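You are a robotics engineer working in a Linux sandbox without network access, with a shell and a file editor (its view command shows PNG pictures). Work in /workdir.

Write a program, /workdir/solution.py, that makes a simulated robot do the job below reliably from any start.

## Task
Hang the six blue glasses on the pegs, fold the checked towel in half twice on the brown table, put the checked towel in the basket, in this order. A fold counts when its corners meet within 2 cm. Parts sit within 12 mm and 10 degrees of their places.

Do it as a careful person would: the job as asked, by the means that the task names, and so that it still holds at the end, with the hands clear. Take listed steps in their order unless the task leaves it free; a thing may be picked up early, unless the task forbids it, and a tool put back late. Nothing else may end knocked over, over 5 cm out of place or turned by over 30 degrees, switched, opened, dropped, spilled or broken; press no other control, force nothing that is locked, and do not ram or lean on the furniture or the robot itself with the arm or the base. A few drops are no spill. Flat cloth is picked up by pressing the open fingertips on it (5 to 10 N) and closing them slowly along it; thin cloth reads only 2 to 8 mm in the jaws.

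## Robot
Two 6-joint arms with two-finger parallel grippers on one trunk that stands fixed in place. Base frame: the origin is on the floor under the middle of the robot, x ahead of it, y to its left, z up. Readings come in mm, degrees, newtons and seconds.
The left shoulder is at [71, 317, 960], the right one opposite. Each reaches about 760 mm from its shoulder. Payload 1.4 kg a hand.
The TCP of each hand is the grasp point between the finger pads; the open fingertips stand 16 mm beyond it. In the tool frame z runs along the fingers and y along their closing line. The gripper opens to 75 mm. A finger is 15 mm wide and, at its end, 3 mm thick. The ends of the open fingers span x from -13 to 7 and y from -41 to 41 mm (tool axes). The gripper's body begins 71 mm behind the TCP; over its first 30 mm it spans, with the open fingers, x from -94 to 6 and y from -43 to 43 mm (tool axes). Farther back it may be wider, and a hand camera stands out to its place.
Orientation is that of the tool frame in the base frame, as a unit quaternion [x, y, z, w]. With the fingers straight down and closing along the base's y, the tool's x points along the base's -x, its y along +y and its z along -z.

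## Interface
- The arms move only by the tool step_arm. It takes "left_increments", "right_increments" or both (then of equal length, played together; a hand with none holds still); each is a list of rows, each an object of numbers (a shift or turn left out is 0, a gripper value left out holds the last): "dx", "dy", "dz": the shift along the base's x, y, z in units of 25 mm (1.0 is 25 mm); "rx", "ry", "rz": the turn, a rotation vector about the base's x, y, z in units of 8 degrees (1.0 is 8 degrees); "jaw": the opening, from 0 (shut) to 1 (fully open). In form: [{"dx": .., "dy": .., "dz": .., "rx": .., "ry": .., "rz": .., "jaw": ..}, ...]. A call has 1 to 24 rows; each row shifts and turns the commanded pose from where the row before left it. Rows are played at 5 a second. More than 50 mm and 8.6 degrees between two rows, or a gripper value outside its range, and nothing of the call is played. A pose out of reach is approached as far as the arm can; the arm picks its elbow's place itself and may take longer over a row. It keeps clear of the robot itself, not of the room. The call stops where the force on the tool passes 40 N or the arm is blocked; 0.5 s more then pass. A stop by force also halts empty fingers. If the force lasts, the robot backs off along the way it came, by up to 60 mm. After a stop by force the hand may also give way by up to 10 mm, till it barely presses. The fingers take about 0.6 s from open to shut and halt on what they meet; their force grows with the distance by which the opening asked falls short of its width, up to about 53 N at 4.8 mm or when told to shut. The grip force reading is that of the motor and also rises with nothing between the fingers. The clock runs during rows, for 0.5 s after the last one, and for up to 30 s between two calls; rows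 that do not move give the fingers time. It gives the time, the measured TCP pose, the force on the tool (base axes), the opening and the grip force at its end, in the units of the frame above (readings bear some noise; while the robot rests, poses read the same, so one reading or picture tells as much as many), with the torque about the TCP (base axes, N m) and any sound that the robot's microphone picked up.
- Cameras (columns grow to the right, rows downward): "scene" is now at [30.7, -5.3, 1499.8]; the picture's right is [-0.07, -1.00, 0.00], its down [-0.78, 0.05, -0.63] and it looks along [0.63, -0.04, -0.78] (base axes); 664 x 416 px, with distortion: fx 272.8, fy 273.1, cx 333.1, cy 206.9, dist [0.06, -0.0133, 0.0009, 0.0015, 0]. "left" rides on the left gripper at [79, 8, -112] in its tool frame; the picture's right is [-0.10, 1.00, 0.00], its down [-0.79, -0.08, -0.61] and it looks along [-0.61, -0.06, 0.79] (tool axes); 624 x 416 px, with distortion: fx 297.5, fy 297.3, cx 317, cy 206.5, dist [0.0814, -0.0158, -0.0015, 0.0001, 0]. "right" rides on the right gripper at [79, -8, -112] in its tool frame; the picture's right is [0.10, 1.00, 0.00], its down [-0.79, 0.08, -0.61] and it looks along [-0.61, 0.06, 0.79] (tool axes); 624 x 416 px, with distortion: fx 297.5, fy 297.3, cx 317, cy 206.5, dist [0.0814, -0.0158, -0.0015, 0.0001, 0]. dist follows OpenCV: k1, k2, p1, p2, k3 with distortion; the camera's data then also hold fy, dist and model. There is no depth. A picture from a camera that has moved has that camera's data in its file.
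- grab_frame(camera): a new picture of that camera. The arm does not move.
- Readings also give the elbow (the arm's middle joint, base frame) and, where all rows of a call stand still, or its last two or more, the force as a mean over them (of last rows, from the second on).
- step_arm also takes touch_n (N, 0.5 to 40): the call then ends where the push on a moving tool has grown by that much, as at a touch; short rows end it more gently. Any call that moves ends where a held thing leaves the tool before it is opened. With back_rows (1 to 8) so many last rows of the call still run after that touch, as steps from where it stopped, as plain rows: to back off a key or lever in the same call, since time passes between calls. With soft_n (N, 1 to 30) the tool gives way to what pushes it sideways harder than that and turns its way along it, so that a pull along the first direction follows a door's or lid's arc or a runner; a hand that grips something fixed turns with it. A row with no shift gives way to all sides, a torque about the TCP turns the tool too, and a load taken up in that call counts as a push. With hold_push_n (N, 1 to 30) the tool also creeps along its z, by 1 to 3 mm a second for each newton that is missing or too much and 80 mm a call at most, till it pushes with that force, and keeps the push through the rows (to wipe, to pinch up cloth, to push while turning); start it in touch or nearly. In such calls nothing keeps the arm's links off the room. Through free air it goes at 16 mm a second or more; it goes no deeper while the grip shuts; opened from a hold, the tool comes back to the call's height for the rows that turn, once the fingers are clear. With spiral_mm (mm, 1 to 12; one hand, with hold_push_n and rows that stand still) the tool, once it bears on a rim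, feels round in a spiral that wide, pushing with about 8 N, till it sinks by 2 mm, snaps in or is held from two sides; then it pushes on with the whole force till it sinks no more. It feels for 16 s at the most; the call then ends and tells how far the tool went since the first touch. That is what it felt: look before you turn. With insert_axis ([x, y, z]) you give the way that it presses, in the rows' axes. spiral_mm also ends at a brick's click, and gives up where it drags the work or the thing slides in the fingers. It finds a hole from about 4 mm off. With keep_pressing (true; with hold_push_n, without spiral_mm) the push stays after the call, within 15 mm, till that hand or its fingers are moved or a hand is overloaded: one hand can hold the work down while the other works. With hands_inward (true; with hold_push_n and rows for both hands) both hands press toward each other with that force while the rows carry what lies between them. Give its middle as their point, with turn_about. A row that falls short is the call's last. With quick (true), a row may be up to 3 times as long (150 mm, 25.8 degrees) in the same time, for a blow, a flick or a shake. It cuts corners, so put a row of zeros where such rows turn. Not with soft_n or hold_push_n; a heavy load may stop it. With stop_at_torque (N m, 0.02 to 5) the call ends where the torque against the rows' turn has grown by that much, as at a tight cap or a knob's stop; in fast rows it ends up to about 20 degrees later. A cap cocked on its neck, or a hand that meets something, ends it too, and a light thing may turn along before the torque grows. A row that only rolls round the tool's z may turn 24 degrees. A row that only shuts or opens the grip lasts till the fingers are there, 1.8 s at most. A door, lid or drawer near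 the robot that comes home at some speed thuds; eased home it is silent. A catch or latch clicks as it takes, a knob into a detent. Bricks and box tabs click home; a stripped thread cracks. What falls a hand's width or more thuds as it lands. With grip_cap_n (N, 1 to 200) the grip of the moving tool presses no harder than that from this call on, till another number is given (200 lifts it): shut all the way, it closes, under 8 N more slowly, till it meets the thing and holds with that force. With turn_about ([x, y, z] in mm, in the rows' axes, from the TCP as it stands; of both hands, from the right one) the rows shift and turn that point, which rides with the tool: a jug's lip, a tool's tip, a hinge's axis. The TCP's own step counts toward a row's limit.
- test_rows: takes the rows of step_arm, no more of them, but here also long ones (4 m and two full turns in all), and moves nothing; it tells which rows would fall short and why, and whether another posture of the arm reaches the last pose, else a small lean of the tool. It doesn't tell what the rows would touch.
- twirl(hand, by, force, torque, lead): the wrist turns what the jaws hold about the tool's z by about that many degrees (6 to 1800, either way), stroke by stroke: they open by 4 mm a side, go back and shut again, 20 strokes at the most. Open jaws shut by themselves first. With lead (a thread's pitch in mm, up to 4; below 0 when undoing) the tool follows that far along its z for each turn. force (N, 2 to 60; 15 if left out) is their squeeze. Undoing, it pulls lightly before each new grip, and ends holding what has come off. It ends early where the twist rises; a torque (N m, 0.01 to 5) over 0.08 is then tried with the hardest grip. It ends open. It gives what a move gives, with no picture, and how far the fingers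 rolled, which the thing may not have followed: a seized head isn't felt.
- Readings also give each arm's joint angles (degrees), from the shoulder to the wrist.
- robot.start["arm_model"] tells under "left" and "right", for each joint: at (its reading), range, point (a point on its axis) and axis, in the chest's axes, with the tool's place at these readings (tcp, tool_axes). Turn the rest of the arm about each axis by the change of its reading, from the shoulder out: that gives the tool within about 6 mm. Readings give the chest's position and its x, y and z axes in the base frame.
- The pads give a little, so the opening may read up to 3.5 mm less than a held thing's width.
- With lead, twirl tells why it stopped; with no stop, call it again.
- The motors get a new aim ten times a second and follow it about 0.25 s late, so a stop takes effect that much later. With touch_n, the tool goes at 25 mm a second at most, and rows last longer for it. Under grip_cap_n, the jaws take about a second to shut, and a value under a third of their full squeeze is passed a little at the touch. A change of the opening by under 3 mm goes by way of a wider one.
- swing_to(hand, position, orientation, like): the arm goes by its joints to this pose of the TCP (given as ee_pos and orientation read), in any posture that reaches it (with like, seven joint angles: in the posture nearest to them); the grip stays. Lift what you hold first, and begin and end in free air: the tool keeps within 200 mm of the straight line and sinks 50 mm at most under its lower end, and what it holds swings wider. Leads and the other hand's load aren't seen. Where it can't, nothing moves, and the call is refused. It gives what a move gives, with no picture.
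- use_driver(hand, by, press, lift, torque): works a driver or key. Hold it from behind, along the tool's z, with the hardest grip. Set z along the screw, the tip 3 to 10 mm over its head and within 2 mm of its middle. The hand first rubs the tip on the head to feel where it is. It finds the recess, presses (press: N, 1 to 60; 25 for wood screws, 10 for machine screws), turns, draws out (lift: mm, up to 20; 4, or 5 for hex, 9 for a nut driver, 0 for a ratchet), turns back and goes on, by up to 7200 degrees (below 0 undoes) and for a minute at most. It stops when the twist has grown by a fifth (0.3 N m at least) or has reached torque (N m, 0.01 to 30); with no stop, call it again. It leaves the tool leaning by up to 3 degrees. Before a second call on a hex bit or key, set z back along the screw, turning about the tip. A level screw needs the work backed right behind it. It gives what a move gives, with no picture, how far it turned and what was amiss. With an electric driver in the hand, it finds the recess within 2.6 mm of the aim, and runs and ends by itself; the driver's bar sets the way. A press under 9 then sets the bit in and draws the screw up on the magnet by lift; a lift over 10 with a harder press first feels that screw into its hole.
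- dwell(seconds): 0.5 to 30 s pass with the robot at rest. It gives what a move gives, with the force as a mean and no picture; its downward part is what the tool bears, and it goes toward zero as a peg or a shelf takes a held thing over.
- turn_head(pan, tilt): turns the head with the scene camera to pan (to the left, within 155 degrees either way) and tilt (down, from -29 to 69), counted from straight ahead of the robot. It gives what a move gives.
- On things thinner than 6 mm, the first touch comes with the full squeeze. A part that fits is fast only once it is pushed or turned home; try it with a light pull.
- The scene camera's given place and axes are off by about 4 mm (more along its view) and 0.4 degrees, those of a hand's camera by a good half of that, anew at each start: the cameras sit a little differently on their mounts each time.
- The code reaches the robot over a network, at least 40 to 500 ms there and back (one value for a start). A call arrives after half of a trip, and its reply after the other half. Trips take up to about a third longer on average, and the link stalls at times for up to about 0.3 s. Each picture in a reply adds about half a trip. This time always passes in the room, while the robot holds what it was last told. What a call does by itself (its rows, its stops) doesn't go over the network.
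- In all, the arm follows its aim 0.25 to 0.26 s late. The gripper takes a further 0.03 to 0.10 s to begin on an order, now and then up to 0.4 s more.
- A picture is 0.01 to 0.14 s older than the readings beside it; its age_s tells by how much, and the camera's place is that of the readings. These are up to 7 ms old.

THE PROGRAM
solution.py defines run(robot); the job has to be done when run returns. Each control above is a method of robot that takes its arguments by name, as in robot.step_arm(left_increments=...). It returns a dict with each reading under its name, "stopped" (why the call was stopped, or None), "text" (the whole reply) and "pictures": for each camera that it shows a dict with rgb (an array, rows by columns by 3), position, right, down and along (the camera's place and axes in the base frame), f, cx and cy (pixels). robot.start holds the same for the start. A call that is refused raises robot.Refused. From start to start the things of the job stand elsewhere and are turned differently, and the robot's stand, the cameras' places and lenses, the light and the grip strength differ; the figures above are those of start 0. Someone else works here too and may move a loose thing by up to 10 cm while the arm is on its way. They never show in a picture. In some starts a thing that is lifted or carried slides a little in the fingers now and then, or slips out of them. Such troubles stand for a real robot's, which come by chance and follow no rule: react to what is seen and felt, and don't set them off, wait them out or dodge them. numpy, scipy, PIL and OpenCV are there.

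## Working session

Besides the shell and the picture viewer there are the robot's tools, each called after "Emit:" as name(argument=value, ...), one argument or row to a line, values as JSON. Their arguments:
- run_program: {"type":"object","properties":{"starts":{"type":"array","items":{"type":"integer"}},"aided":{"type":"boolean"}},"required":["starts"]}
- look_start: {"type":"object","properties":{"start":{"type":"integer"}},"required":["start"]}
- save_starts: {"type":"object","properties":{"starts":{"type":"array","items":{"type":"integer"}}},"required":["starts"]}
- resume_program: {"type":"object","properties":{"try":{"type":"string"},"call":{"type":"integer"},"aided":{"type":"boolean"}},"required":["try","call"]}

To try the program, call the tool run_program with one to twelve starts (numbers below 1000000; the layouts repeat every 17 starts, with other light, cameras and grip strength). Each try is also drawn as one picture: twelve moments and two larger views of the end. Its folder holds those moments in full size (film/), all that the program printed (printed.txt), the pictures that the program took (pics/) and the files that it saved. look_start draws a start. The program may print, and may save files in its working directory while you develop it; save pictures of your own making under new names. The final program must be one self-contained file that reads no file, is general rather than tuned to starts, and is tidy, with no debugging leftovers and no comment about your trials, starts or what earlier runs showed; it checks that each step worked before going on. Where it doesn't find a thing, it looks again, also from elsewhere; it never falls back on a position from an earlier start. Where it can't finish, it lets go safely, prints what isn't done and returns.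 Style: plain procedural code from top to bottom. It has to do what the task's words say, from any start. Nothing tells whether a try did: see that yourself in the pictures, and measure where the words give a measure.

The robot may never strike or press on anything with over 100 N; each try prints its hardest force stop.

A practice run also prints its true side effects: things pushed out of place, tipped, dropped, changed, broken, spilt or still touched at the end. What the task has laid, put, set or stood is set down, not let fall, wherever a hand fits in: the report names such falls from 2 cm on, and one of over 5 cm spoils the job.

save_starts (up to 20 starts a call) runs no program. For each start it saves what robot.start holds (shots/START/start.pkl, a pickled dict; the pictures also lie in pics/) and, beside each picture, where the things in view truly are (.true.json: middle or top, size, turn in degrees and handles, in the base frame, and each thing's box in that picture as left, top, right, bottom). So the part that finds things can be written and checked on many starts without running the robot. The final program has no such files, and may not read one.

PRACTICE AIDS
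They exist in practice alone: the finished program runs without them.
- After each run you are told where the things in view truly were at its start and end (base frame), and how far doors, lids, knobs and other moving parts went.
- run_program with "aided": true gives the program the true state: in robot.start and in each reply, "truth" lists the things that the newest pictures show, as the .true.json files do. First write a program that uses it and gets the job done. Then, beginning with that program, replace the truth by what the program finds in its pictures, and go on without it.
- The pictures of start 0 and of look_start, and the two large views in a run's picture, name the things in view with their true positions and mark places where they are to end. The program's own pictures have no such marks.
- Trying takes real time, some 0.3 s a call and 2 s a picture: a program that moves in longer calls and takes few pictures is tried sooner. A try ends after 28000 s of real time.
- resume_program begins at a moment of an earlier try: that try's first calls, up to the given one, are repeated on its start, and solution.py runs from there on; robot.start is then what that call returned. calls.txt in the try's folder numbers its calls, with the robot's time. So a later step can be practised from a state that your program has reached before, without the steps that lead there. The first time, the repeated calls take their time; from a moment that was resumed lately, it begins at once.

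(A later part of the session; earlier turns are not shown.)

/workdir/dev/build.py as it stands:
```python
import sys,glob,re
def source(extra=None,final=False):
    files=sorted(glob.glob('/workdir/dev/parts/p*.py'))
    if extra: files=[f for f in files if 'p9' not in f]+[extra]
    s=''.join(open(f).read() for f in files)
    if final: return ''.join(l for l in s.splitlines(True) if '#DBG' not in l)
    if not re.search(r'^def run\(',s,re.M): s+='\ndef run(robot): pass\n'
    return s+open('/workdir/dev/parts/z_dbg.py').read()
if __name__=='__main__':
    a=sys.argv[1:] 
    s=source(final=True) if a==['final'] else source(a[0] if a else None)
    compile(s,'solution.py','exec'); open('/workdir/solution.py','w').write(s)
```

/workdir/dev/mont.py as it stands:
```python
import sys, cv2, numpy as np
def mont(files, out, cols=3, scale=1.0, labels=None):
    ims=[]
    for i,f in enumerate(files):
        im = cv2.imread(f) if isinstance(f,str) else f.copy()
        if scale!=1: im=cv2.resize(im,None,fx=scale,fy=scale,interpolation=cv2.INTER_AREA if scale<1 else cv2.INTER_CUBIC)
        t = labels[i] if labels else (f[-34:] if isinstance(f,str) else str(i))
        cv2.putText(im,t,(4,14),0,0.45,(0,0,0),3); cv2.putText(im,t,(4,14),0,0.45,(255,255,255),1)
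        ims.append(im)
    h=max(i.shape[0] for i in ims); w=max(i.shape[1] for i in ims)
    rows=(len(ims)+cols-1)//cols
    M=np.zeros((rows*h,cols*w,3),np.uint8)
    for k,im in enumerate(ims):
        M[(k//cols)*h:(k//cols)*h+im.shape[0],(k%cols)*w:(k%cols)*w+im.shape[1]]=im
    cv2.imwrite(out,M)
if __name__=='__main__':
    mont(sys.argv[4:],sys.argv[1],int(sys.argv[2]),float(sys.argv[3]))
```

```bash
cd /workdir/dev; cat parts/p4_towel_see.py; cat e7.py; cat parts/z_dbg.py
```

```text
# ---------------------------------------------------------------- seeing the towel and what stands round it

LONG, SHORT = 360.0, 265.0                                  # the open towel
BASKET, TRAY = (130.0, 140.0, 50.0), (90.0, 130.0, 10.0)    # half length, half width, height


def rim(place, size, z):
    """Points round a box that stands at (x, y, turn), at the height z."""
    steps = np.linspace(-1, 1, 21)
    ring = [(a, b, 0) for a in steps for b in steps if max(abs(a), abs(b)) == 1]
    return at(place, z) + (np.array(ring) * size) @ turn([0, 0, place[2]]).T


def box(place, size):
    return np.vstack([rim(place, size, TABLE), rim(place, size, TABLE + size[2])])


def find_box(view, layer, size, around, half):
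    """The place (x, y, turn) of the box that shows in a layer, and its share of agreement."""
    layer = (layer * ~robot_mask(view)).astype(np.float32)
    grid = plan_grid(around, half, 5.0)
    cover = cv2.blur(from_above(view, layer, grid, TABLE + size[2] / 2), (int(size[1] / 2.8), int(size[0] / 2.8)))
    xy = grid[np.unravel_index(cover.argmax(), cover.shape)]
    fits = [fit(view, layer, lambda x: [box(x, size)], np.r_[xy, angle], (25, 25, 15)) for angle in (0, 30, -30)]
    return max(fits, key=lambda found: layer[paint(view, [box(found[0], size)]) > 0].sum())


def find_basket(view):
    u, v, light = view["u"], view["v"], view["light"][..., 1]
    straw = np.clip(np.minimum.reduce([0.28 - u, -0.24 - v, u - v - 0.34]) / 0.06, -1, 1)
    straw = np.where(light > 0.5, straw, np.minimum(straw, 0))
    place, share = find_box(view, straw, BASKET, (480, -300), 330)
    dbg("basket", place, share)  #DBG
    if share < 0.4:
        raise Miss("the basket is not to be seen")
    return place


def find_tray(view):
    u, v = view["u"], view["v"]
    white = np.clip(np.minimum(0.2 - u, 0.5 - (u - v)) / 0.08, -1, 1)
    white[paint(view, [solid(foot, GLASS) for foot in pegs(bot.stands[-1])]) > 0] = 0
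    place, share = find_box(view, white, TRAY, bot.tray_seen, 190)
    dbg("tray", place, share)  #DBG
    return place


def find_edge(view):
    """The x of the table's near edge."""
    grid = plan_grid((500, 50), 450, 3.0)[:, 50:250]
    known = from_above(view, robot_mask(view), grid, outside=1.0) < 0.01
    lit = (np.hypot(view["u"] - 0.4, view["v"] + 0.44) < 0.12) & (view["light"][..., 0] > 0.72)
    share = ((from_above(view, lit, grid) > 0.5) & known).sum(1) / np.maximum(known.sum(1), 40)
    return grid[np.argmax(ndi.minimum_filter1d(share, 15, origin=-7) > 0.2), 0, 0]


def choose_site(view):
    """The roomiest place for the open towel: the middle of its near hem, and its heading."""
    if bot.tray is None:
        bot.edge, bot.tray = find_edge(view), find_tray(view)
    bot.basket = find_basket(view)
    things = np.vstack([box(bot.tray, TRAY), stand_solids(bot.stands[-1])[0],
                        box(bot.basket, np.add(BASKET, 12))])[:, :2]
    sites, near = [], max(bot.edge + 36, 320)
    for x, y, yaw in itertools.product(np.arange(near, max(near + 1, 410), 21), range(-150, 250, 5), range(-12, 13, 2)):
        hem = np.array([x + LONG / 2 * abs(toward(yaw)[1]), y])
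        local = (things - hem) @ np.c_[toward(yaw), toward(yaw + 90)]
        gap = (np.abs(local - (SHORT / 2, 0)) - (SHORT / 2, LONG / 2)).max(axis=1).min()
        sites.append((min(gap, 18) + min(gap, 50) / 5 - 0.5 * abs(yaw) - abs(y) / 20 - x / 12, hem, yaw, gap))
    _, hem, yaw, gap = max(sites, key=lambda site: site[0])
    bot.site = SimpleNamespace(hem=hem, yaw=yaw, out=toward(yaw), left=toward(yaw + 90), spare=hem[0] - near)
    dbg("site", bot.edge, hem, yaw, gap)  #DBG


def on_site(out, left=0.0):
    return bot.site.hem + bot.site.out * out + bot.site.left * left


def towel_map(view, centre, half, cell, z=TABLE + 2):
    """The towel seen from above: its grid, its mask and the cells where it cannot be told."""
    grid = plan_grid(centre, half, cell)
    u, v = view["u"], view["v"]
    things = [box(bot.tray, TRAY)] + stand_solids(bot.stands[-1]) + [solid(foot, GLASS) for foot in pegs(bot.stands[-1])]
    hidden = from_above(view, robot_mask(view), grid, z, outside=1.0) > 0.01
    hidden |= grown(from_above(view, paint(view, things), grid, z) > 0.5, 7 / cell) | (grid[..., 0] < bot.edge + 2)
    other = (v - u > 0.25) & (v > 0.05)
    yellow = u - v - np.interp(view["light"][..., 1], (0.8, 1.05), (0.58, 0.36))
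    cloth = np.maximum.reduce([(v + 0.22) * 2, -yellow, u - 0.6])
    cloth = (from_above(view, np.where(other, -0.3, np.clip(cloth, -0.3, 0.3)), grid, z, -1.0) > 0) & ~hidden
    red = (from_above(view, (u > 0.24) & ((v > -0.19) | (u > 0.55)) & (u + v > 0.1), grid, z) > 0.5) & ~hidden
    pale = (from_above(view, (u < 0.12) & (yellow < -0.06) & ~other, grid, z) > 0.5) & ~hidden
    red &= ~grown(shrunk(red, 24 / cell), 32 / cell) & grown(pale, 16 / cell)
    cloth = shrunk(grown(cloth & grown(red, 48 / cell), 3 / cell), 3 / cell)
    cloth = grown(shrunk(ndi.binary_fill_holes(cloth), 2 / cell), 2 / cell)
    return SimpleNamespace(grid=grid, cell=cell, mask=biggest(cloth, red), unknown=hidden)


def outline(towel):
    """The towel's outline in steps of 1 mm, and where it is truly seen."""
    contours = cv2.findContours(towel.mask.astype(np.uint8), cv2.RETR_EXTERNAL, cv2.CHAIN_APPROX_NONE)[0]
    if not contours or len(contours[0]) * towel.cell < 80:
        return np.zeros((0, 2)), np.zeros(0, bool)
    cells = contours[0][:, 0, ::-1]
    doubtful = grown(np.pad(towel.unknown[1:-1, 1:-1], 1, constant_values=True), 4 / towel.cell)
    line = ndi.gaussian_filter1d(map_point(towel.grid, cells), 1.5 / towel.cell, axis=0, mode="wrap")
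    along = np.r_[0, np.cumsum(np.linalg.norm(np.diff(line, axis=0), axis=1))]
    steps = np.arange(along[-1])
    return (np.array([np.interp(steps, along, column) for column in line.T]).T,
            np.interp(steps, along, doubtful[tuple(cells.T)]) == 0)


def fit_line(points):
    """A point and the direction of the line through points, and how far they stray from it."""
    middle = points.mean(0)
    _, spread, axes = np.linalg.svd(points - middle, full_matrices=False)
    return middle, axes[0] * np.sign(axes[0] @ (points[-1] - points[0])), spread[1] / len(points) ** 0.5


def tips(towel, span=40):
    """The pointed places of the towel's outline."""
    line, seen = outline(towel)
    if len(line) < 3 * span:
        return []
    before, after = np.roll(line, span // 2, 0) - line, np.roll(line, -span // 2, 0) - line
    turning = np.sign(cv2.contourArea(line.astype(np.float32), True))
    opening = (turning * (np.arctan2(*before.T[::-1]) - np.arctan2(*after.T[::-1]))) % (2 * np.pi)
    found = []
    for i in np.flatnonzero((opening == ndi.minimum_filter1d(opening, span, mode="wrap")) & (opening < 2.6)):
        if not seen.take(range(i - span * 3 // 4, i + span * 3 // 4), mode="wrap").all():
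            continue
        (a, da, stray_a), (b, db, stray_b) = (
            fit_line(line.take(i + way * np.arange(7, span), 0, mode="wrap")) for way in (-1, 1))
        angle = np.degrees(np.arccos(np.clip(da @ db, -1, 1)))
        tip = SimpleNamespace(at=line[i], inward=unit(unit(a - line[i]) + unit(b - line[i])), angle=angle,
                              edges=(da, db), stray=max(stray_a, stray_b), blunt=20.0)
        if 25 < angle < 150:
            meeting = a + da * np.linalg.solve(np.c_[da, -db], b - a)[0]
            tip.blunt = dist(meeting, line[i])
            if tip.blunt < 8:
                tip.at = meeting
        found.append(tip)
    return found


def corner_near(towel, point, inward, within=30):
    """The square corner of the outline that lies near point, or None."""
    found = [tip.at for tip in tips(towel) if dist(tip.at, point) < within and tip.inward @ unit(inward) > 0.85
             and abs(tip.angle - 90) < 16 and tip.blunt < 7]
    return min(found, key=lambda corner: dist(corner, point), default=None)


def frame_of(towel):
    """The least rectangle round the towel, and the share of the open towel's area that it covers."""
    cells = np.argwhere(towel.mask).astype(np.float32)
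    if len(cells) * towel.cell ** 2 < 3000:
        raise Miss("the towel is not to be seen")
    corners = map_point(towel.grid, cv2.boxPoints(cv2.minAreaRect(cells)))
    short, long = sorted((corners[1] - corners[0], corners[2] - corners[1]), key=np.linalg.norm)
    frame = SimpleNamespace(middle=corners.mean(0), long=np.linalg.norm(long), short=np.linalg.norm(short),
                            along=unit(long) * (1 if long[1] > 0 else -1), corners=corners,
                            area=len(cells) * towel.cell ** 2 / (LONG * SHORT))
    frame.across = np.array([frame.along[1], -frame.along[0]])
    frame.filled = frame.area * LONG * SHORT / (frame.long * frame.short)
    return frame

# ---- fold experiments
def pick(*options): return options[bot.dice.integers(len(options))]
def score(label):
    t=truth('checked towel')
    if t:
        c=np.array(t['own_corners']); d=lambda i,j:(c[i]-c[j]).astype(int).tolist()
        dbg('SCORE',label,'03',d(0,3),'12',d(1,2),'01',d(0,1),'32',d(3,2),'max',max(dist(a,b) for a in c for b in c),'open',t['lies_open'],'top',t['top_z'])
def hem_axes(corners):
    along=unit(corners['left']-corners['right']); return along,np.array([along[1],-along[0]])
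SIDES=dict(zip(HANDS,(1,-1)))
DEPTH=9.0
def fold_corners(corners):
    opening,inset=pick((45,4),(38,-3)); press=pick(0,4)
    dbg('VARIANT fold1 corners',opening,inset,'press',press)
    def spots(corners,inside):
        along,out=hem_axes(corners)
        return {h:corners[h]-SIDES[h]*along*inside+out*DEPTH for h in HANDS}
    along,out=hem_axes(corners); middle=inset+1.5+opening/2
    axes={h:level_axes(h,p,along,opening) for h,p in spots(corners,middle).items()}
    seen=hover_over({h:finger_pose(p,TABLE,axes[h]) for h,p in spots(corners,middle).items()},opening)
    close={h:corner_near(seen[h],corners[h],out-SIDES[h]*along) for h in HANDS}
    dbg('close',close,corners)
    corners={h:corners[h] if close[h] is None else close[h] for h in HANDS}
    along,out=hem_axes(corners)
    if len(pinch({h:finger_pose(p,TABLE,axes[h]) for h,p in spots(corners,middle).items()},{h:-SIDES[h]*along*opening/2 for h in HANDS}))<2: raise Miss('pinch')
    span=dist(*corners.values())-2*middle-opening-3
    move_through(abreast(40,140,span),abreast(10,SHORT+25,span),abreast(-RUN_UP,SHORT+15,span),step=25)
    move_through(abreast(60,180,span),abreast(205,110,span),step=20,rest=2)
    towel=towel_map(look('scene'),on_site(50),260,1.5); look('left')
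    below={h:corner_near(towel,on_site(5,SIDES[h]*LONG/2),bot.site.out-SIDES[h]*bot.site.left,60) for h in HANDS}
    dbg('below',below,'expected',on_site(5,180),on_site(5,-180))
    if any(c is None for c in below.values()):
        t=np.array(truth('checked towel')['own_corners']); t=t[np.argsort(t[:,2])[:2],:2]; t=t[np.argsort(-t[:,1])]; below=dict(zip(HANDS,t)); dbg('USING TRUTH')
    along,out=hem_axes(below); centre=(below['left']+below['right'])/2
    def over(ahead,height):
        return {h:leaned(h,*finger_pose(centre+SIDES[h]*along*(span+3)/2+out*(DEPTH+ahead),TABLE+height,tool(heading(out),0))) for h in HANDS}
    move_through(over(130,118),over(65,78),over(25,40),step=16,rest=2)
    look('left'); look('right')
    move_through(over(0,14),step=8,rest=2); settle(HANDS,within=3.5,tries=1)
    move_through(over(0,2 if press else 6),step=6,rest=1); look('left'); look('right')
    slide_jaws({h:SIDES[h]*along*opening/2 for h in HANDS},opening,press)
    look('left'); look('right'); withdraw(HANDS); look('left'); look('right')
def fold_middles(corners):
    opening=pick(45,58); dbg('VARIANT fold1 middles',opening)
    along,out=hem_axes(corners)
    spots={h:corners[h]+out*SHORT/2-SIDES[h]*along*(DEPTH+3) for h in HANDS}
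    axes={h:level_axes(h,spots[h],out,opening) for h in HANDS}
    seen=hover_over({h:finger_pose(spots[h],TABLE,axes[h]) for h in HANDS},opening,200)
    for h in HANDS:
        a=corner_near(seen[h],corners[h],out-SIDES[h]*along); b=corner_near(seen[h],corners[h]+out*SHORT,-out-SIDES[h]*along)
        dbg('close',h,a,b,corners[h],None if a is None or b is None else dist(a,b))
        if a is not None: spots[h]+=a-corners[h]
    if len(pinch({h:finger_pose(spots[h],TABLE,axes[h]) for h in HANDS}))<2: raise Miss('pinch')
    span=dist(*spots.values())-4
    def over(ahead,height):
        return {h:leaned(h,at(on_site(ahead,SIDES[h]*span/2),TABLE+height),turn([0,0,bot.site.yaw-heading(out)])@axes[h]) for h in HANDS}
    move_through(lifted(aims(HANDS),60),over(60,150),over(-RUN_UP,140),step=20,rest=1); look('scene')
    move_through(over(0,90),over(70,35),over(112,10),step=14,rest=2); look('left'); look('right')
    let_go(HANDS,36); look('left'); look('right')
def stack_corners(towel):
    f=frame_of(towel); dbg('strip',f.long,f.short,f.filled,heading(f.across))
    out={}
    for h in HANDS:
        g=f.middle+(SIDES[h]*f.along*f.long-f.across*f.short)/2; c=corner_near(towel,g,f.across-SIDES[h]*f.along,25)
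        out[h]=g if c is None else c; dbg('stack',h,g,c)
    return out
def tilt_of(R): return np.degrees(np.arccos(min(1,-R[2,2])))
def best_hand(points,closing,opening):
    ways=[]
    for h in HANDS:
        try: axes=[level_axes(h,p,closing,opening) for p in points]; ways.append((max(map(tilt_of,axes)),h,axes))
        except Miss: pass
    if not ways: raise Miss('no hand')
    return min(ways,key=lambda w:w[0])[1:]
def fold_end(ends):
    depth=pick(32,58); opening=40; dbg('VARIANT fold2 end depth',depth)
    along,out=hem_axes(ends); middle=opening/2-2
    h,(R0,R1)=best_hand([ends['left']-along*middle+out*depth,ends['right']+along*(middle+5)+out*depth],along,opening)
    seen=hover_over({h:finger_pose(ends['left']-along*middle+out*depth,TABLE,R0)},opening)[h]
    c=corner_near(seen,ends['left'],out-along); dbg('close',c,ends['left']); c=ends['left'] if c is None else c
    if not pinch({h:finger_pose(c-along*middle+out*depth,TABLE,R0)},{h:-along*opening/2}): raise Miss('pinch')
    a=bot.arm[h].aim[0][:2]; b=ends['right']+along*(middle+opening/2)+out*depth
    def over(share,height): return leaned(h,*finger_pose(a+(b-a)*share,TABLE+height,blend((a,R0),(a,R1),share)[1]))
    go(h,over(.15,70),over(.35,125),over(.5,140),step=16,rest=2)
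    c=corner_near(towel_map(look('scene'),ends['right'],120,1.5),ends['right'],out+along,45); look(h); dbg('target',c,ends['right'])
    if c is not None: b=b+c-ends['right']
    go(h,over(.7,120),over(.9,70),over(1,35),step=16,rest=1); look(h)
    go(h,over(1,10),step=8,rest=2); look(h)
    slide_jaws({h:-along*28},56,0); look(h); withdraw([h]); look(h)
def fold_centre(ends,across):
    along,out=hem_axes(ends); hem=(ends['left']+ends['right'])/2
    opening,depth,closing,press=(70,33,out,7) if across else (58,pick(12,40),along,10)
    dbg('VARIANT fold2 centre','across' if across else 'along',depth)
    spot=hem+out*depth
    h,(R,_,R1)=best_hand([spot,spot+along*110,spot-along*105],closing,opening)
    seen=hover_over({h:finger_pose(spot,TABLE,R)},opening,240)[h]
    c=[corner_near(seen,ends[k],out-SIDES[k]*along) for k in HANDS]; dbg('close',c,ends)
    if all(x is not None for x in c): spot+=(c[0]+c[1])/2-hem
    if not pinch({h:finger_pose(spot,TABLE,R)},{h:out*opening/2} if across else None,press): raise Miss('pinch')
    p=bot.arm[h].aim[0][:2]+out*15
    def over(left,height,R=R1): return leaned(h,at(p+along*left,TABLE+height),R)
    go(h,over(0,110,R),over(30,200,R),over(140,195,R),step=20,rest=1); look('scene')
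    go(h,over(40,130),over(-50,50),over(-110,12),step=14,rest=2); look(h)
    if across: slide_jaws({h:-out*opening/2},opening,0); withdraw([h])
    else: let_go([h],40)
    look(h)
def into_basket(towel,spine):
    """spine: +1 if the thick fold is on the left"""
    f=frame_of(towel); h='right'; how=pick('spine','corners') if spine<0 else 'corners'; dbg('VARIANT basket',how,f.long,f.short,f.filled)
    along,out=(f.along,f.across) if abs(f.along[1])>0.7 else (f.across*np.sign(f.across[1]),f.along*np.sign(f.along[0]))
    half=np.abs((f.corners-f.middle)@np.c_[along,out]).max(0)
    if how=='spine': point,inward,opening=f.middle+spine*along*half[0]-out*8,-spine*along,56
    else: point,inward,opening=f.middle-spine*along*half[0]-out*half[1],unit(out+spine*along),56
    ways=pinch_ways(h,point,inward,opening)
    if not ways: raise Miss('no way')
    R=level_axes(h,point+inward*22,inward,opening) if how=='spine' else ways[0][1]
    seen=hover_over({h:finger_pose(point+inward*22,TABLE,R)},opening)[h]
    middle,tip=pinch_middle(seen,point,inward,unit(R[:2,1]),opening,-7)
    if how=='spine': middle=point+inward*((tip-point)@inward+opening/2-7)
    if not pinch({h:finger_pose(middle,TABLE,R)}): raise Miss('pinch')
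    length=165 if how=='spine' else 195
    yaw=-90+wrap(bot.basket[2],90); way=toward(yaw); R1=tool(yaw+90,0)
    end=bot.basket[:2]+way*(72 if how=='spine' else 85)
    def over(back,height): return leaned(h,at(end-way*back,TABLE+height),R1)
    p=bot.arm[h].aim[0]
    go(h,leaned(h,at(p[:2]+inward*50,TABLE+120),R),leaned(h,at(p[:2]+inward*70,TABLE+length+40),R),over(260,length+45),step=20,rest=1); look('scene')
    go(h,over(170,length+5),over(80,90),over(0,18),step=14,rest=2); look(h)
    let_go([h],30); look(h)
def probe():
    out=[]
    for y,z in ((300,870),(300,960),(300,1050),(220,900),(220,1030),(120,1030)):
        a=bot.arm['left']; P=[forward('left',a.sent)[:2]]+[(np.array([x,y,z],float),tool(0,0)) for x in range(290,195,-10)]
        rows=[dict(zip(("dx","dy","dz","rx","ry","rz"),np.r_[(p1-R1@TIP-p0+R0@TIP)/25,turn_between(R0,R1)/8].tolist())) for (p0,R0),(p1,R1) in zip(P,P[1:])]
        try: dbg('PROBE',y,z,bot.robot.test_rows(left_increments=rows)['text'][:500].replace('\n',' '))
        except Exception as e: dbg('PROBE',repr(e)[:200])
def run(robot):
    connect(robot); bot.spy=False; bot.dice=np.random.default_rng(int(robot.start['pictures']['scene']['f']*10))
    survey(); park(); probe()
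    try: hang_glasses(); print('glasses done')
    except Trouble as t: print(t)
    dbg_mark('glasses')
    for trial in range(2):
        try:
            bot.spy=False; corners=spread_towel(8); score('open'); dbg_mark(f'open{trial}'); bot.spy=True
            pick(fold_corners,fold_middles)(corners)
            towel=see_towel(); score('fold1'); ends=stack_corners(towel)
            how=pick('end','end','along','along','across')
            fold_end(ends) if how=='end' else fold_centre(ends,how=='across')
            towel=see_towel(); score('fold2')
            into_basket(towel,1 if how=='end' else -1); see_towel(); score('basket'); return
        except Miss as m: dbg('MISS',m); recover()
        except Trouble as t: print(t); return

# ---- development only
import time, pickle
np.set_printoptions(precision=1, suppress=True, linewidth=200)
DBG=SimpleNamespace(log=[],t0=time.time(),calls=0,file=None,truth={},echo=False,pics=0)
def dbg(*a):
    s=' '.join(str(np.round(x,2) if isinstance(x,float) else x) for x in a)
    if DBG.echo: print(s)
    if DBG.file: DBG.file.write(s+'\n'); DBG.file.flush()
def dbg_call(targets):
    r=bot.now
    extra=[l[:150] for l in r['text'].split('\n') if 'reach' in l or 'sound' in l or 'heard' in l or 'thud' in l or 'clear' in l]
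    s=f"   [{DBG.calls}] t={r['clock']} real={time.time()-DBG.t0:.0f} {r['stopped'] or ''} {' '.join(extra)}"
    for h in targets:
        p,R=where(h); a=bot.arm[h]
        s+=f" {h[0]}:{p} off{p-a.aim[0]} rot{turn_between(a.aim[1],R)} held{a.sent+DROOP-joints(h)} F{r[h+'_contact_force']} w{r[h+'_width']}/{r[h+'_finger_force']}"
    dbg(s)
def truth(name): return DBG.truth.get(name)
def dbg_save(name,img): cv2.imwrite(f'dbg_{DBG.calls:03d}_{name}.png',img)
class Proxy:
    def __init__(s,r):
        s.r=r; s.start=r.start; s.Refused=r.Refused; s.keep('start',{},r.start)
    def keep(s,name,kw,r):
        gl=[t for t in r.get('truth') or [] if t['name']=='blue glass']
        for t in r.get('truth') or []: DBG.truth[t['name']]=t
        if gl: DBG.truth['glasses']=gl
        rec={k:v for k,v in r.items() if k not in('pictures','text')}
        rec['pictures']={c:dict(p,rgb=cv2.imencode('.png',p['rgb'])[1]) for c,p in (r.get('pictures') or {}).items()}
        cal={h:(a.errors.copy(),a.side.copy(),a.sent.copy(),a.goal.copy()) for h,a in bot.arm.items()} if hasattr(bot,'arm') else None
        DBG.log.append(dict(call=DBG.calls,name=name,kw=kw,r=rec,cal=cal,head=getattr(bot,'head_error',None)))
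    def __getattr__(s,name):
        def f(**kw):
            r=getattr(s.r,name)(**kw); DBG.calls+=1; s.keep(name,kw,r)
            if name=='grab_frame':
                t=[t for t in r.get('truth') or [] if t['name']=='checked towel']
                dbg(f"   [{DBG.calls}] look {kw['camera']}",*([np.array(t[0]['own_corners']).astype(int).tolist(),t[0]['lies_open'],t[0]['top_z']] if t else []))
            return r
        return f
def dbg_mark(name,**extra):
    keep={k:v for k,v in vars(bot).items() if k not in('robot','views','first_scene')}
    pickle.dump((DBG.calls,keep,DBG.truth,extra),open(f'mark_{name}.pkl','wb')); dbg('MARK',name,'call',DBG.calls)
def dbg_resume(robot,run,name):
    DBG.calls,keep,DBG.truth,extra=pickle.load(open(f'/workdir/runs/{run}/mark_{name}.pkl','rb'))
    vars(bot).update(keep); bot.robot=robot; return extra
_run=run
def run(robot):
    DBG.file=open('log.txt','w'); DBG.t0=time.time()
    try: _run(Proxy(robot))
    except Exception as e:
        import traceback; dbg('CRASH',traceback.format_exc()); print('CRASH',repr(e)[:100])
    finally:
        dbg('END real',time.time()-DBG.t0); pickle.dump(DBG.log,open('log.pkl','wb'))
```

```bash
cd /workdir; for s in 51 52 55; do echo "== $s"; grep -E 'MISS|frame|near corners|pair|PINCH|stretch|site|CRASH' runs/010_start$s/log.txt | cut -c1-200; done
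```

```text
== 51
MISS the fingers met something beside the glass
site 323.0 [359.  95.] 0 38.41
frame 228.75 138.46 area 0.23 filled 0.68 -12.53
pair 1.18 0
PINCH {'left': 2.7, 'right': 2.3}
stretch 175.0 170.66
stretch 210.0 204.13
stretch 245.0 233.78
stretch 280.0 253.18
site 323.0 [359.  95.] 0 35.96
frame 258.67 227.0 area 0.44 filled 0.71 35.12
pair 1.61 1
PINCH {'left': 4.0, 'right': 3.4}
stretch 247.41 245.0
stretch 282.41 272.12
stretch 317.41 293.34
site 323.0 [359.  95.] 0 33.68
frame 305.56 254.31 area 0.52 filled 0.64 24.62
pair 1.79 0
MISS stopped in row 6 (right hand): the held thing left the tool; the commanded pose is now the measured one
site 323.0 [359.  95.] 0 37.13
frame 333.86 226.35 area 0.51 filled 0.64 6.13
pair 1.88 0
PINCH {'left': 2.9, 'right': 2.0}
stretch 261.06 262.63
stretch 296.06 292.12
stretch 331.06 328.07
stretch 366.06 357.32
stretch 401.06 376.17
site 323.0 [359.  95.] 0 35.52
frame 390.61 211.74 area 0.58 filled 0.67 -12.29
pair 2.67 0
PINCH {'left': 0.0, 'right': 2.9}
MISS stopped in row 8 (left hand): the force on the tool passed its limit at 40 N (the readings are from after the stop); the commanded pose is now the measured one
site 323.0 [359.  95.] 0 35.94
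frame 390.28 205.02 area 0.58 filled 0.69 -13.24
pair 2.34 0
PINCH {'left': 0.0, 'right': 4.5}
MISS the towel is not where it was
site 323.0 [359.  95.] 0 38.41
frame 395.96 202.47 area 0.58 filled 0.69 -12.44
PINCH {'right': 3.1}
site 323.0 [359.  95.] 0 36.66
frame 276.13 158.62 area 0.32 filled 0.69 -63.85
pair 1.24 0
PINCH {'left': 0.4, 'right': 2.5}
MISS an arm fell short of its pose
== 52
site 221.0 [320. 105.] 0 21.21
frame 225.84 137.68 area 0.22 filled 0.69 -14.98
pair 1.26 0
PINCH {'left': 2.0, 'right': 2.7}
stretch 181.38 183.06
stretch 216.38 213.5
stretch 251.38 249.36
stretch 286.38 284.19
stretch 321.38 313.52
stretch 356.38 326.04
site 221.0 [320. 105.] 0 21.21
frame 354.58 271.97 area 0.73 filled 0.73 37.39
pair 2.2 0
MISS stopped in row 7 (left hand): the held thing left the tool; the commanded pose is now the measured one
site 221.0 [320. 105.] 0 21.21
frame 341.27 281.02 area 0.75 filled 0.75 22.17
pair 5.54 0
PINCH {'left': 2.0, 'right': 4.3}
stretch 296.45 287.66
stretch 331.45 310.55
site 221.0 [320. 105.] 0 21.21
frame 355.62 246.27 area 0.63 filled 0.69 5.12
pair 1.8 0
PINCH {'left': 3.5, 'right': 3.5}
stretch 298.07 298.75
stretch 333.07 321.63
stretch 368.07 343.62
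site 221.0 [320. 105.] 0 21.21
frame 396.87 231.04 area 0.62 filled 0.64 1.34
pair 2.7 0
PINCH {'left': 1.6, 'right': 2.3}
stretch 295.83 287.48
stretch 330.83 300.31
site 221.0 [320. 105.] 0 21.21
frame 397.41 247.01 area 0.54 filled 0.53 -39.6
PINCH {'right': 3.1}
site 221.0 [320. 105.] 0 21.21
frame 318.11 192.35 area 0.43 filled 0.66 80.54
pair 1.18 0
PINCH {'left': 2.3, 'right': 6.6}
stretch 175.0 176.39
stretch 210.0 204.95
stretch 245.0 226.33
site 221.0 [320. 105.] 0 21.21
frame 271.0 249.13 area 0.42 filled 0.6 -62.37
pair 1.56 3
PINCH {'left': 0.0, 'right': 4.3}
MISS the towel is not where it was
== 55
site 260.0 [320. -50.] 0 21.73
frame 234.46 139.12 area 0.23 filled 0.68 -12.2
pair 0.94 0
PINCH {'left': 3.0, 'right': 3.0}
stretch 190.49 192.72
stretch 225.49 225.61
stretch 260.49 258.85
stretch 295.49 294.36
stretch 330.49 326.9
stretch 365.49 342.38
site 260.0 [320. -50.] 0 23.19
frame 376.27 269.41 area 0.73 filled 0.69 33.12
pair 2.02 0
PINCH {'left': 2.3, 'right': 2.6}
stretch 293.69 292.73
stretch 328.69 312.54
site 260.0 [320. -50.] 0 21.7
frame 385.38 285.07 area 1.0 filled 0.87 12.06
near corners {'left': array([336.7,  83.3]), 'right': None}
pair 5.08 0
MISS stopped in row 7 (left hand): the held thing left the tool; the commanded pose is now the measured one
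site 260.0 [320. -50.] 0 22.82
frame 385.02 284.63 area 1.03 filled 0.89 13.65
near corners {'left': array([331.2,  76.5]), 'right': None}
pair 4.88 0
PINCH {'left': 1.7, 'right': 0.0}
PINCH {'right': 2.3}
stretch 314.15 311.04
stretch 349.15 328.37
site 260.0 [320. -55.] 0 27.81
frame 383.78 262.76 area 0.84 filled 0.79 10.89
pair 4.87 0
PINCH {'left': 2.3, 'right': 0.0}
PINCH {'right': 2.0}
stretch 288.0 270.86
site 260.0 [320. -60.] 0 33.05
frame 380.31 288.83 area 1.02 filled 0.88 5.86
near corners {'left': None, 'right': None}
pair 4.43 0
PINCH {'left': 2.6, 'right': 2.0}
stretch 319.14 314.32
stretch 354.14 323.46
site 260.0 [320. -60.] 0 33.19
frame 380.17 237.46 area 0.82 filled 0.87 -1.85
pair 5.51 0
MISS stopped in row 8 (right hand): the force on the tool passed its limit at 40 N (the readings are from after the stop); the commanded pose is now the measured one
site 260.0 [320. -60.] 0 33.19
frame 380.2 235.85 area 0.82 filled 0.87 -1.87
pair 5.41 0
MISS stopped in row 3 (right hand): the force on the tool passed its limit at 40 N (the readings are from after the stop); the commanded pose is now the measured one
```

```bash
cd /workdir/dev; cat off.py show4.py t_tw.py; cat parts/p2_cam.py
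```

```text
"""offline: load the current code and the logs"""
import build,sys,pickle,glob,os
from mont import mont
exec(compile(build.source(),'sol','exec'))
DBG.echo=True
class Fake:
    def __init__(s,start): s.start=start
    def grab_frame(s,camera): return dict(pictures={camera:s.pic})
def fake_look(now,cam,pic):
    bot.now=now; bot.robot.pic=pic; return look(cam)
def load(run,cal=True):
    """list of (call, view, truth)"""
    L=pickle.load(open(f'/workdir/runs/{run}/log.pkl','rb'))
    st=L[0]['r']
    if 'arm_model' not in st: st=pickle.load(open('/workdir/shots/3/start.pkl','rb'))
    connect(Fake(st)); now=st; out=[]
    for e in L:
        if 'clock' in e['r']: now=e['r']
        if e['name']=='grab_frame':
            if e['cal']:
                for h in HANDS: bot.arm[h].errors,bot.arm[h].side=e['cal'][h][:2]
                bot.head_error=e['head']
            for cam,p in e['r']['pictures'].items():
                v=fake_look(now,cam,dict(p,rgb=cv2.imdecode(p['rgb'],1))); v['call']=e['call']; v['truth']={t['name']:t for t in e['r'].get('truth') or []}; v['all']=e['r'].get('truth') or []; v['now']=now
                out.append(v)
    return out
def bgr(v): return cv2.cvtColor(v['rgb'],cv2.COLOR_RGB2BGR).copy()
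import sys
from off import *
# show4.py cols run:first-last ... : top views (scene) / crops (hands)
ims=[];labs=[]
kinds=sys.argv[2]
for a in sys.argv[3:]:
    run,calls=a.split(':'); lo,hi=map(int,calls.split('-'))
    for v in load(run):
        if lo<=v['call']<=hi and v['name'][0] in kinds:
            im=bgr(v); t=v['truth'].get('checked towel')
            if t:
                for i,p in enumerate(project(v,np.array(t['own_corners']))):
                    cv2.circle(im,tuple(p.astype(int).tolist()),2,(255,255,0)); cv2.putText(im,str(i),tuple((p+4).astype(int).tolist()),0,.3,(255,255,0))
            if v['name']=='scene':
                c=project(v,np.array([430,40,790.])).astype(int); im=cv2.resize(im[c[1]-95:c[1]+115,c[0]-150:c[0]+150],(450,315),interpolation=cv2.INTER_CUBIC)
            else: im=cv2.resize(im[20:335,95:545],(450,315))
            ims.append(im); labs.append(f"{run[4:]} {v['call']} {v['name'][0]} w{v['widths'].get(v['name'],'')}")
mont(ims,'m1.png',int(sys.argv[1]),min(1,1560/450/int(sys.argv[1])),labs)
from off import *
def draw(v,t,T=None,size=420):
    im=from_above(v,bgr(v),t.grid,752).astype(np.uint8); im[t.unknown]//=2
    k=size/len(im); im=cv2.resize(im,(size,size),interpolation=cv2.INTER_CUBIC)
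    px=lambda p:tuple((((np.asarray(p)-t.grid[0,0])/t.cell+.5)[::-1]*k).astype(int).tolist())
    for p,s in zip(*outline(t)): cv2.circle(im,px(p),0,(0,255,0) if s else (255,0,255))
    im2=[]
    for tp in (tips(t) if T is None else T):
        cv2.line(im,px(tp.at),px(tp.at+tp.inward*15),(255,255,0)); cv2.circle(im,px(tp.at),3,(255,255,0)); im2.append((px(tp.at),f"{tp.angle:.0f}/{tp.stray:.1f}/{tp.blunt:.0f}"))
    tr=v.get('truth',{}).get('checked towel')
    if tr:
        for c in tr['own_corners']: cv2.circle(im,px(c[:2]),2,(255,0,0),-1)
    im=im[::-1,::-1].copy()
    for (x,y),s in im2: cv2.putText(im,s,(size-x-25,size-y-6),0,.36,(0,255,255))
    return im
if __name__=='__main__':
  ims=[]
  for s in (0,7,9,12,3,4,5,10):
    V=load(f'007_start{s}'); sc=[v for v in V if v['name']=='scene']; find_lane(sc[1])
    for v in ([sc[1]] if s in (0,7,9,12) else [])+[v for v in sc if v['call'] in (62,64,84,85) and s!=3 or v['call']==62]:
        ims.append(draw(v,towel_map(v,(480,np.mean(bot.lane)),280,1.5)))
    for v in V:
        if v['name']!='scene' and (s,v['call']) in ((3,31),(4,46),(4,64),(5,47),(5,31),(10,47),(10,66),(3,64),(4,68)):
            p=forward(v['name'],true_joints(v['joints'][v['name']],0,bot.arm[v['name']].errors))[0]
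            ims.append(draw(v,towel_map(v,p[:2],130,1.0)))
  mont(ims,'m1.png',5,0.95)

# ---------------------------------------------------------------- cameras

TABLE_HUE = np.array([0.41, -0.43])     # log(red / green), log(blue / green) of the lit table


def look(camera):
    """A new picture, with the joint readings it was taken at."""
    view = dict(bot.robot.grab_frame(camera=camera)["pictures"][camera], name=camera)
    view["read"] = (np.array(view["position"], float),
                    Rotation.from_matrix([view["right"], view["down"], view["along"]]).as_matrix())
    view["joints"] = {hand: joints(hand) for hand in HANDS}
    view["sides"] = {hand: bot.arm[hand].side for hand in HANDS}
    view["widths"] = {hand: width(hand) for hand in HANDS}
    add_colours(view)
    return correct(view)


def add_colours(view):
    """Log colour ratios u and v, balanced so that the table has its known hue."""
    rgb = cv2.GaussianBlur(view["rgb"].astype(np.float32), (0, 0), 0.8)
    log = np.log(rgb + 8)
    hue = np.dstack([log[..., 0] - log[..., 1], log[..., 2] - log[..., 1]])
    bright = rgb[::3, ::3, 0] > 60
    samples, mode = hue[::3, ::3][bright], TABLE_HUE
    for radius in (0.25, 0.15, 0.08, 0.06):
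        near = np.linalg.norm(samples - mode, axis=1) < radius
        if near.sum() > 100:
            mode = np.median(samples[near], axis=0)
    level = np.median(rgb[::3, ::3, 0][bright][near]) if near.sum() > 100 else 140.0
    if near.sum() > 2500 or view["name"] not in bot.balance:
        bot.balance[view["name"]] = mode, level
    mode, level = bot.balance[view["name"]]
    hue += (TABLE_HUE - mode).astype(np.float32)
    view.update(u=hue[..., 0], v=hue[..., 1], light=rgb / level)


def corrected(view, errors):
    """Place and axes of a camera, given the errors of its arm and of its mount."""
    place, axes = view["read"]
    place, axes = place + errors[-6:-3] @ axes, turn(errors[-3:]) @ axes
    if view["name"] in HANDS:
        hand = view["name"]
        q, side = view["joints"][hand], view["sides"][hand]
        (p0, R0, _), (p1, R1, _) = forward(hand, q), forward(hand, true_joints(q, side, errors))
        place, axes = p1 + R1 @ R0.T @ (place - p0), axes @ R0 @ R1.T
    return place, axes


def correct(view):
    arm = bot.arm.get(view["name"])
    view["place"], view["axes"] = corrected(view, arm.errors if arm else bot.head_error)
    return view


def project(view, points):
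    """Pixels of points; those far outside the view get a pixel outside the picture."""
    X = (np.asarray(points, float) - view["place"]) @ view["axes"].T
    depth = np.maximum(X[..., 2], 1e-6)
    x, y = X[..., 0] / depth, X[..., 1] / depth
    outside = np.hypot(x, y) > 1.8
    x, y = np.where(outside, -1.8, x), np.where(outside, -1.8, y)
    k1, k2, p1, p2, k3 = view["dist"]
    r2 = np.minimum(x * x + y * y, 3.3)
    gain = 1 + r2 * (k1 + r2 * (k2 + r2 * k3))
    return np.stack([view["f"] * (x * gain + 2 * p1 * x * y + p2 * (r2 + 2 * x * x)) + view["cx"],
                     view["fy"] * (y * gain + 2 * p2 * x * y + p1 * (r2 + 2 * y * y)) + view["cy"]], -1)


def sight_lines(view, pixels):
    """Directions of pixels in the camera's own axes, scaled to a depth of 1."""
    if not len(pixels):
        return np.zeros((0, 3))
    K = np.array([[view["f"], 0, view["cx"]], [0, view["fy"], view["cy"]], [0, 0, 1.0]])
    flat = cv2.undistortPoints(np.asarray(pixels, float).reshape(-1, 1, 2), K,
                               np.array(view["dist"], float))[:, 0]
    return np.c_[flat, np.ones(len(flat))]


def on_level(place, axes, lines, z):
    rays = lines @ axes
    return place + rays * ((z - place[2]) / np.minimum(rays[:, 2], -1e-3))[:, None]


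def robot_mask(view):
    """The pixels that the robot itself may cover."""
    mask = np.zeros(view["u"].shape, np.uint8)
    for hand in HANDS:
        q = true_joints(view["joints"][hand], view["sides"][hand], bot.arm[hand].errors)
        tip, R, _ = forward(hand, q)
        half = view["widths"][hand] / 2
        parts = [[(x, side * (half + y), z) for xs, ys, z in (((-14, 4), (-2, 5), 2), ((-30, 8), (-2, 36), -78))
                  for x in xs for y in ys] for side in (-1, 1)]
        parts.append(list(itertools.product((-60, 8), (-62, 62), (-95, -72))))
        for part in parts:
            pixels = project(view, tip + np.array(part) @ R.T)
            if pixels.min() > -150:
                cv2.fillConvexPoly(mask, cv2.convexHull(pixels.astype(np.int32)), 1)
        for ball in arm_balls(hand, q) if hand != view["name"] else []:
            reach, pixel = dist(ball[:3], view["place"]), project(view, ball[:3])
            depth = (ball[:3] - view["place"]) @ view["axes"][2]
            if depth > 0.5 * reach:
                cv2.circle(mask, pixel.astype(int).tolist(), int(view["f"] * ball[3] * reach / depth ** 2), 1, -1)
    return mask > 0


def plan_grid(centre, half, cell):
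    """Points of a square map seen from above; its rows run along x and its columns along y."""
    steps = np.arange(-half, half + cell / 2, cell)
    return np.dstack(np.meshgrid(centre[0] + steps, centre[1] + steps, indexing="ij"))


def from_above(view, layer, grid, z=TABLE, outside=0.0):
    """A layer of a picture, resampled on a map at the height z."""
    pixels = project(view, np.dstack([grid, np.full(grid.shape[:2], z)])).astype(np.float32)
    return cv2.remap(layer.astype(np.float32), pixels[..., 0], pixels[..., 1], cv2.INTER_LINEAR,
                     borderValue=outside)


def disc(radius):
    return cv2.getStructuringElement(cv2.MORPH_ELLIPSE, (2 * int(radius) + 1,) * 2)


def grown(mask, cells):
    return cv2.dilate(mask.astype(np.uint8), disc(cells)) > 0


def shrunk(mask, cells):
    return cv2.erode(mask.astype(np.uint8), disc(cells)) > 0


def biggest(mask, weight=None):
    labels, count = ndi.label(mask)
    sizes = ndi.sum(mask if weight is None else weight, labels, np.arange(1, count + 1))
    return labels == 1 + np.argmax(sizes) if count else mask


def map_point(grid, cell_index):
    return grid[0, 0] + np.asarray(cell_index, float) * (grid[1, 1] - grid[0, 0])


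# ---------------------------------------------------------------- calibration

def table_spots(view):
    """Sight lines to the light spots of the table cloth."""
    grid = plan_grid((600, 50), 640, 2.0)
    plain = np.hypot(view["u"] - 0.39, 0.7 * (view["v"] + 0.44)) < 0.11
    plain = ndi.binary_erosion(ndi.binary_closing(plain, iterations=2), iterations=3)
    known = (from_above(view, plain, grid) > 0.99).astype(np.float32)
    shade = from_above(view, np.log(view["light"][..., :2].sum(2) + 0.05), grid) * known
    fine, coarse = (cv2.GaussianBlur(shade, (0, 0), s) / (cv2.GaussianBlur(known, (0, 0), s) + 1e-3)
                    for s in (2.2, 8))
    spots = (fine - coarse) * known
    peaks = (spots == ndi.maximum_filter(spots, 13)) & (spots > 0.035)
    peaks &= ndi.distance_transform_edt(known) > 5
    found = []
    for i, j in np.argwhere(peaks[6:-6, 6:-6]):
        patch = np.maximum(spots[i:i + 13, j:j + 13] - 0.5 * spots[i + 6, j + 6], 0)
        point = at(map_point(grid, np.array(ndi.center_of_mass(patch)) + (i, j)), TABLE)
        if unit(view["place"] - point)[2] > 0.3:
            found.append(point)
    return sight_lines(view, project(view, found) if found else [])


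def pair_spots(place, axes, lines, marks, within):
    """Pairs (spot of a hand's picture, spot of the scene picture) that lie in the same direction."""
    rays, wanted = lines @ axes, marks - place
    cosine = (rays / np.linalg.norm(rays, axis=1)[:, None]) @ (
        wanted / np.linalg.norm(wanted, axis=1)[:, None]).T
    angle = np.degrees(np.arccos(np.minimum(cosine.max(1), 1)))
    return np.flatnonzero(angle < within), cosine.argmax(1)[angle < within], angle


def first_offsets(hand, views, marks):
    """Joint offsets that give the twist of the tool at which most spots agree."""
    frames = [forward(hand, view["joints"][hand]) for view in views]

    def agreement(twist):
        total = 0.0
        for view, (tip, R, _) in zip(views, frames):
            spin = turn(R @ twist)
            angle = pair_spots(tip + spin @ (view["read"][0] - tip), view["read"][1] @ spin.T,
                               view["spots"], marks, 0)[2]
            total += np.exp(-(angle / 1.8) ** 2).sum()
        return total - 0.01 * np.dot(twist, twist)

    twist = max(itertools.product(np.arange(-7.5, 8, 1.5), repeat=3), key=agreement)
    J = np.vstack([J / [[8], [8], [8], [0.02], [0.02], [0.02]] for _, _, J in frames])
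    wanted = np.concatenate([np.r_[0, 0, 0, R @ twist / 0.02] for _, R, _ in frames])
    return np.linalg.lstsq(J, wanted, rcond=None)[0]


def slopes(function, x, step=0.02):
    """Value of a function and its Jacobian."""
    value = function(x)
    return value, np.array([(function(x + dx) - value) / step for dx in step * np.eye(len(x))]).T


def calibrate(scene, views):
    """Find the errors of both arms and of the cameras from spots that two cameras both see."""
    for view in [scene] + views:
        if "spots" not in view:
            view["spots"] = table_spots(view)
    views = [view for view in views if len(view["spots"]) > 1]
    marks = on_level(*scene["read"], scene["spots"], TABLE)
    spread = np.r_[1, 3, 3, 3, 2, 2, [0.8] * 6, 0.15, 0.1, 0.1, 0.3, 0.3, 0.3, [1.5] * 3, [0.2] * 3]
    usual = np.r_[np.zeros(12), 0.1, 0, 0, 0.2, 0.3, 0.1, np.zeros(6)]
    spread, usual = np.r_[spread, spread, 3, 3, 5, [0.35] * 3], np.r_[usual, usual, np.zeros(6)]
    x = usual.copy()
    for k, hand in enumerate(HANDS):
        own = [view for view in views if view["name"] == hand]
        if len(own) < 3 or len(marks) < 6:
            return False
        x[24 * k:24 * k + 6] = first_offsets(hand, own, marks)

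    for within in (3.5, 3.0, 2.5, 2.0, 2.0, 1.6, 1.6):
        normal, pull = np.diag(spread ** -2.0), (usual - x) / spread ** 2
        left_over = {hand: [] for hand in HANDS}
        marks = on_level(*corrected(scene, x[48:]), scene["spots"], TABLE)
        for view in views:
            hand = view["name"]
            used = np.r_[24 * HANDS.index(hand) + np.arange(24), 48:54]
            own, other, _ = pair_spots(*corrected(view, x[used[:24]]), view["spots"], marks, within)

            def misses(errors):
                place, axes = corrected(view, errors[:24])
                X = (on_level(*corrected(scene, errors[24:]), scene["spots"][other], TABLE) - place) @ axes.T
                q = view["joints"][hand]
                tip = forward(hand, true_joints(q, 0, errors))[0] - forward(hand, q)[0]
                return np.r_[(X - view["spots"][own] * X[:, 2:])[:, :2].ravel(), tip / 10]

            miss, J = slopes(misses, x[used])
            slack = J[:, :6] * 0.15
            weight = np.linalg.inv(np.diag(4 + miss ** 2) + slack @ slack.T)
            normal[np.ix_(used, used)] += J.T @ weight @ J
            pull[used] -= J.T @ weight @ miss
            left_over[hand] += list(np.abs(miss[:-3]))
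        x += np.linalg.solve(normal, pull)
    dbg("calib", [(len(m) // 2, round(float(np.median(m)), 2)) for m in left_over.values()], sum(len(v["spots"]) for v in views), len(marks), "\n", x[:24], "\n", x[24:48], x[48:])  #DBG
    for k, hand in enumerate(HANDS):
        bot.arm[hand].errors = x[24 * k:24 * k + 24]
        bot.arm[hand].goal, bot.arm[hand].aim = angles(hand), where(hand)
    bot.head_error = x[48:]
    return all(len(miss) >= 36 and np.median(miss) < 2.0 for miss in left_over.values())


def ready_pose(hand):
    """Where a hand waits, clear of the table and of the scene camera's view."""
    side = 1 if hand == "left" else -1
    return np.array([250.0, 430.0 * side, 1000.0]), tool(30 * side, 25)


def swing_home(hand):
    """Go to the waiting place by the joints, which also makes the motors' aim known again."""
    arm = bot.arm[hand]
    q = read_joints(inverse(hand, ready_pose(hand))[0], 0, arm.errors)
    tip, R, _ = forward(hand, q)
    like = np.zeros(7)
    like[arm.used] = q
    try:
        bot.now = bot.robot.swing_to(hand=hand, position=(tip - R @ TIP).tolist(), like=like.tolist(),
                                     orientation=Rotation.from_matrix(R).as_quat().tolist())
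    except bot.robot.Refused:
        dbg("swing refused")  #DBG
        return
    restart_aim(hand, q, bool(bot.now["stopped"]))
    dbg("swing"); dbg_call([hand])  #DBG


def park(hands=HANDS):
    """Rise, and take the hands back to their waiting places."""
    routes = {}
    for hand in hands:
        p, R = bot.arm[hand].aim
        if dist(p, ready_pose(hand)[0]) > 8 or bot.arm[hand].unsure:
            routes[hand] = [leaned(hand, at(p, max(p[2], 890)), R), ready_pose(hand)]
    try:
        if routes:
            travel(routes, step=44, rest=1)
    except Miss:
        pass
    for hand in 2 * list(hands):
        if bot.arm[hand].unsure:
            swing_home(hand)


def survey():
    """Look at the table from many postures, and calibrate the arms and the cameras with it."""
    travel({hand: [ready_pose(hand)] for hand in HANDS}, step=44)
    bot.now = bot.robot.turn_head(pan=6, tilt=52)
    bot.first_scene, bot.views = look("scene"), []
    stops = [(400, 430, 950, 12, 0, 0), (450, 330, 910, 22, 12, 15), (390, 200, 950, 14, -12, -18),
             (470, 60, 920, 30, 10, 20), (380, -20, 905, 16, 25, -5), (420, 120, 905, 24, -10, 0),
             (500, 400, 930, 40, 0, -15), (400, 300, 905, 6, 14, 12)]
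    for again in (0, 1):
        for x, y, z, tilt, yaw, roll in stops:
            places = {"left": np.array([x + 30 * again, y, z]),
                      "right": np.array([x + 30 * again, y - 370, z])}
            travel({hand: [(p, tool(bearing(hand, p) + yaw, tilt + 6 * again + 10 * (p[1] > 0 and hand == "right"), roll))]
                    for hand, p in places.items()}, step=44, rest=2)
            bot.views += [look(hand) for hand in HANDS]
        if calibrate(bot.first_scene, bot.views):
            return
    raise Trouble("the cameras do not agree on where the table is")
```

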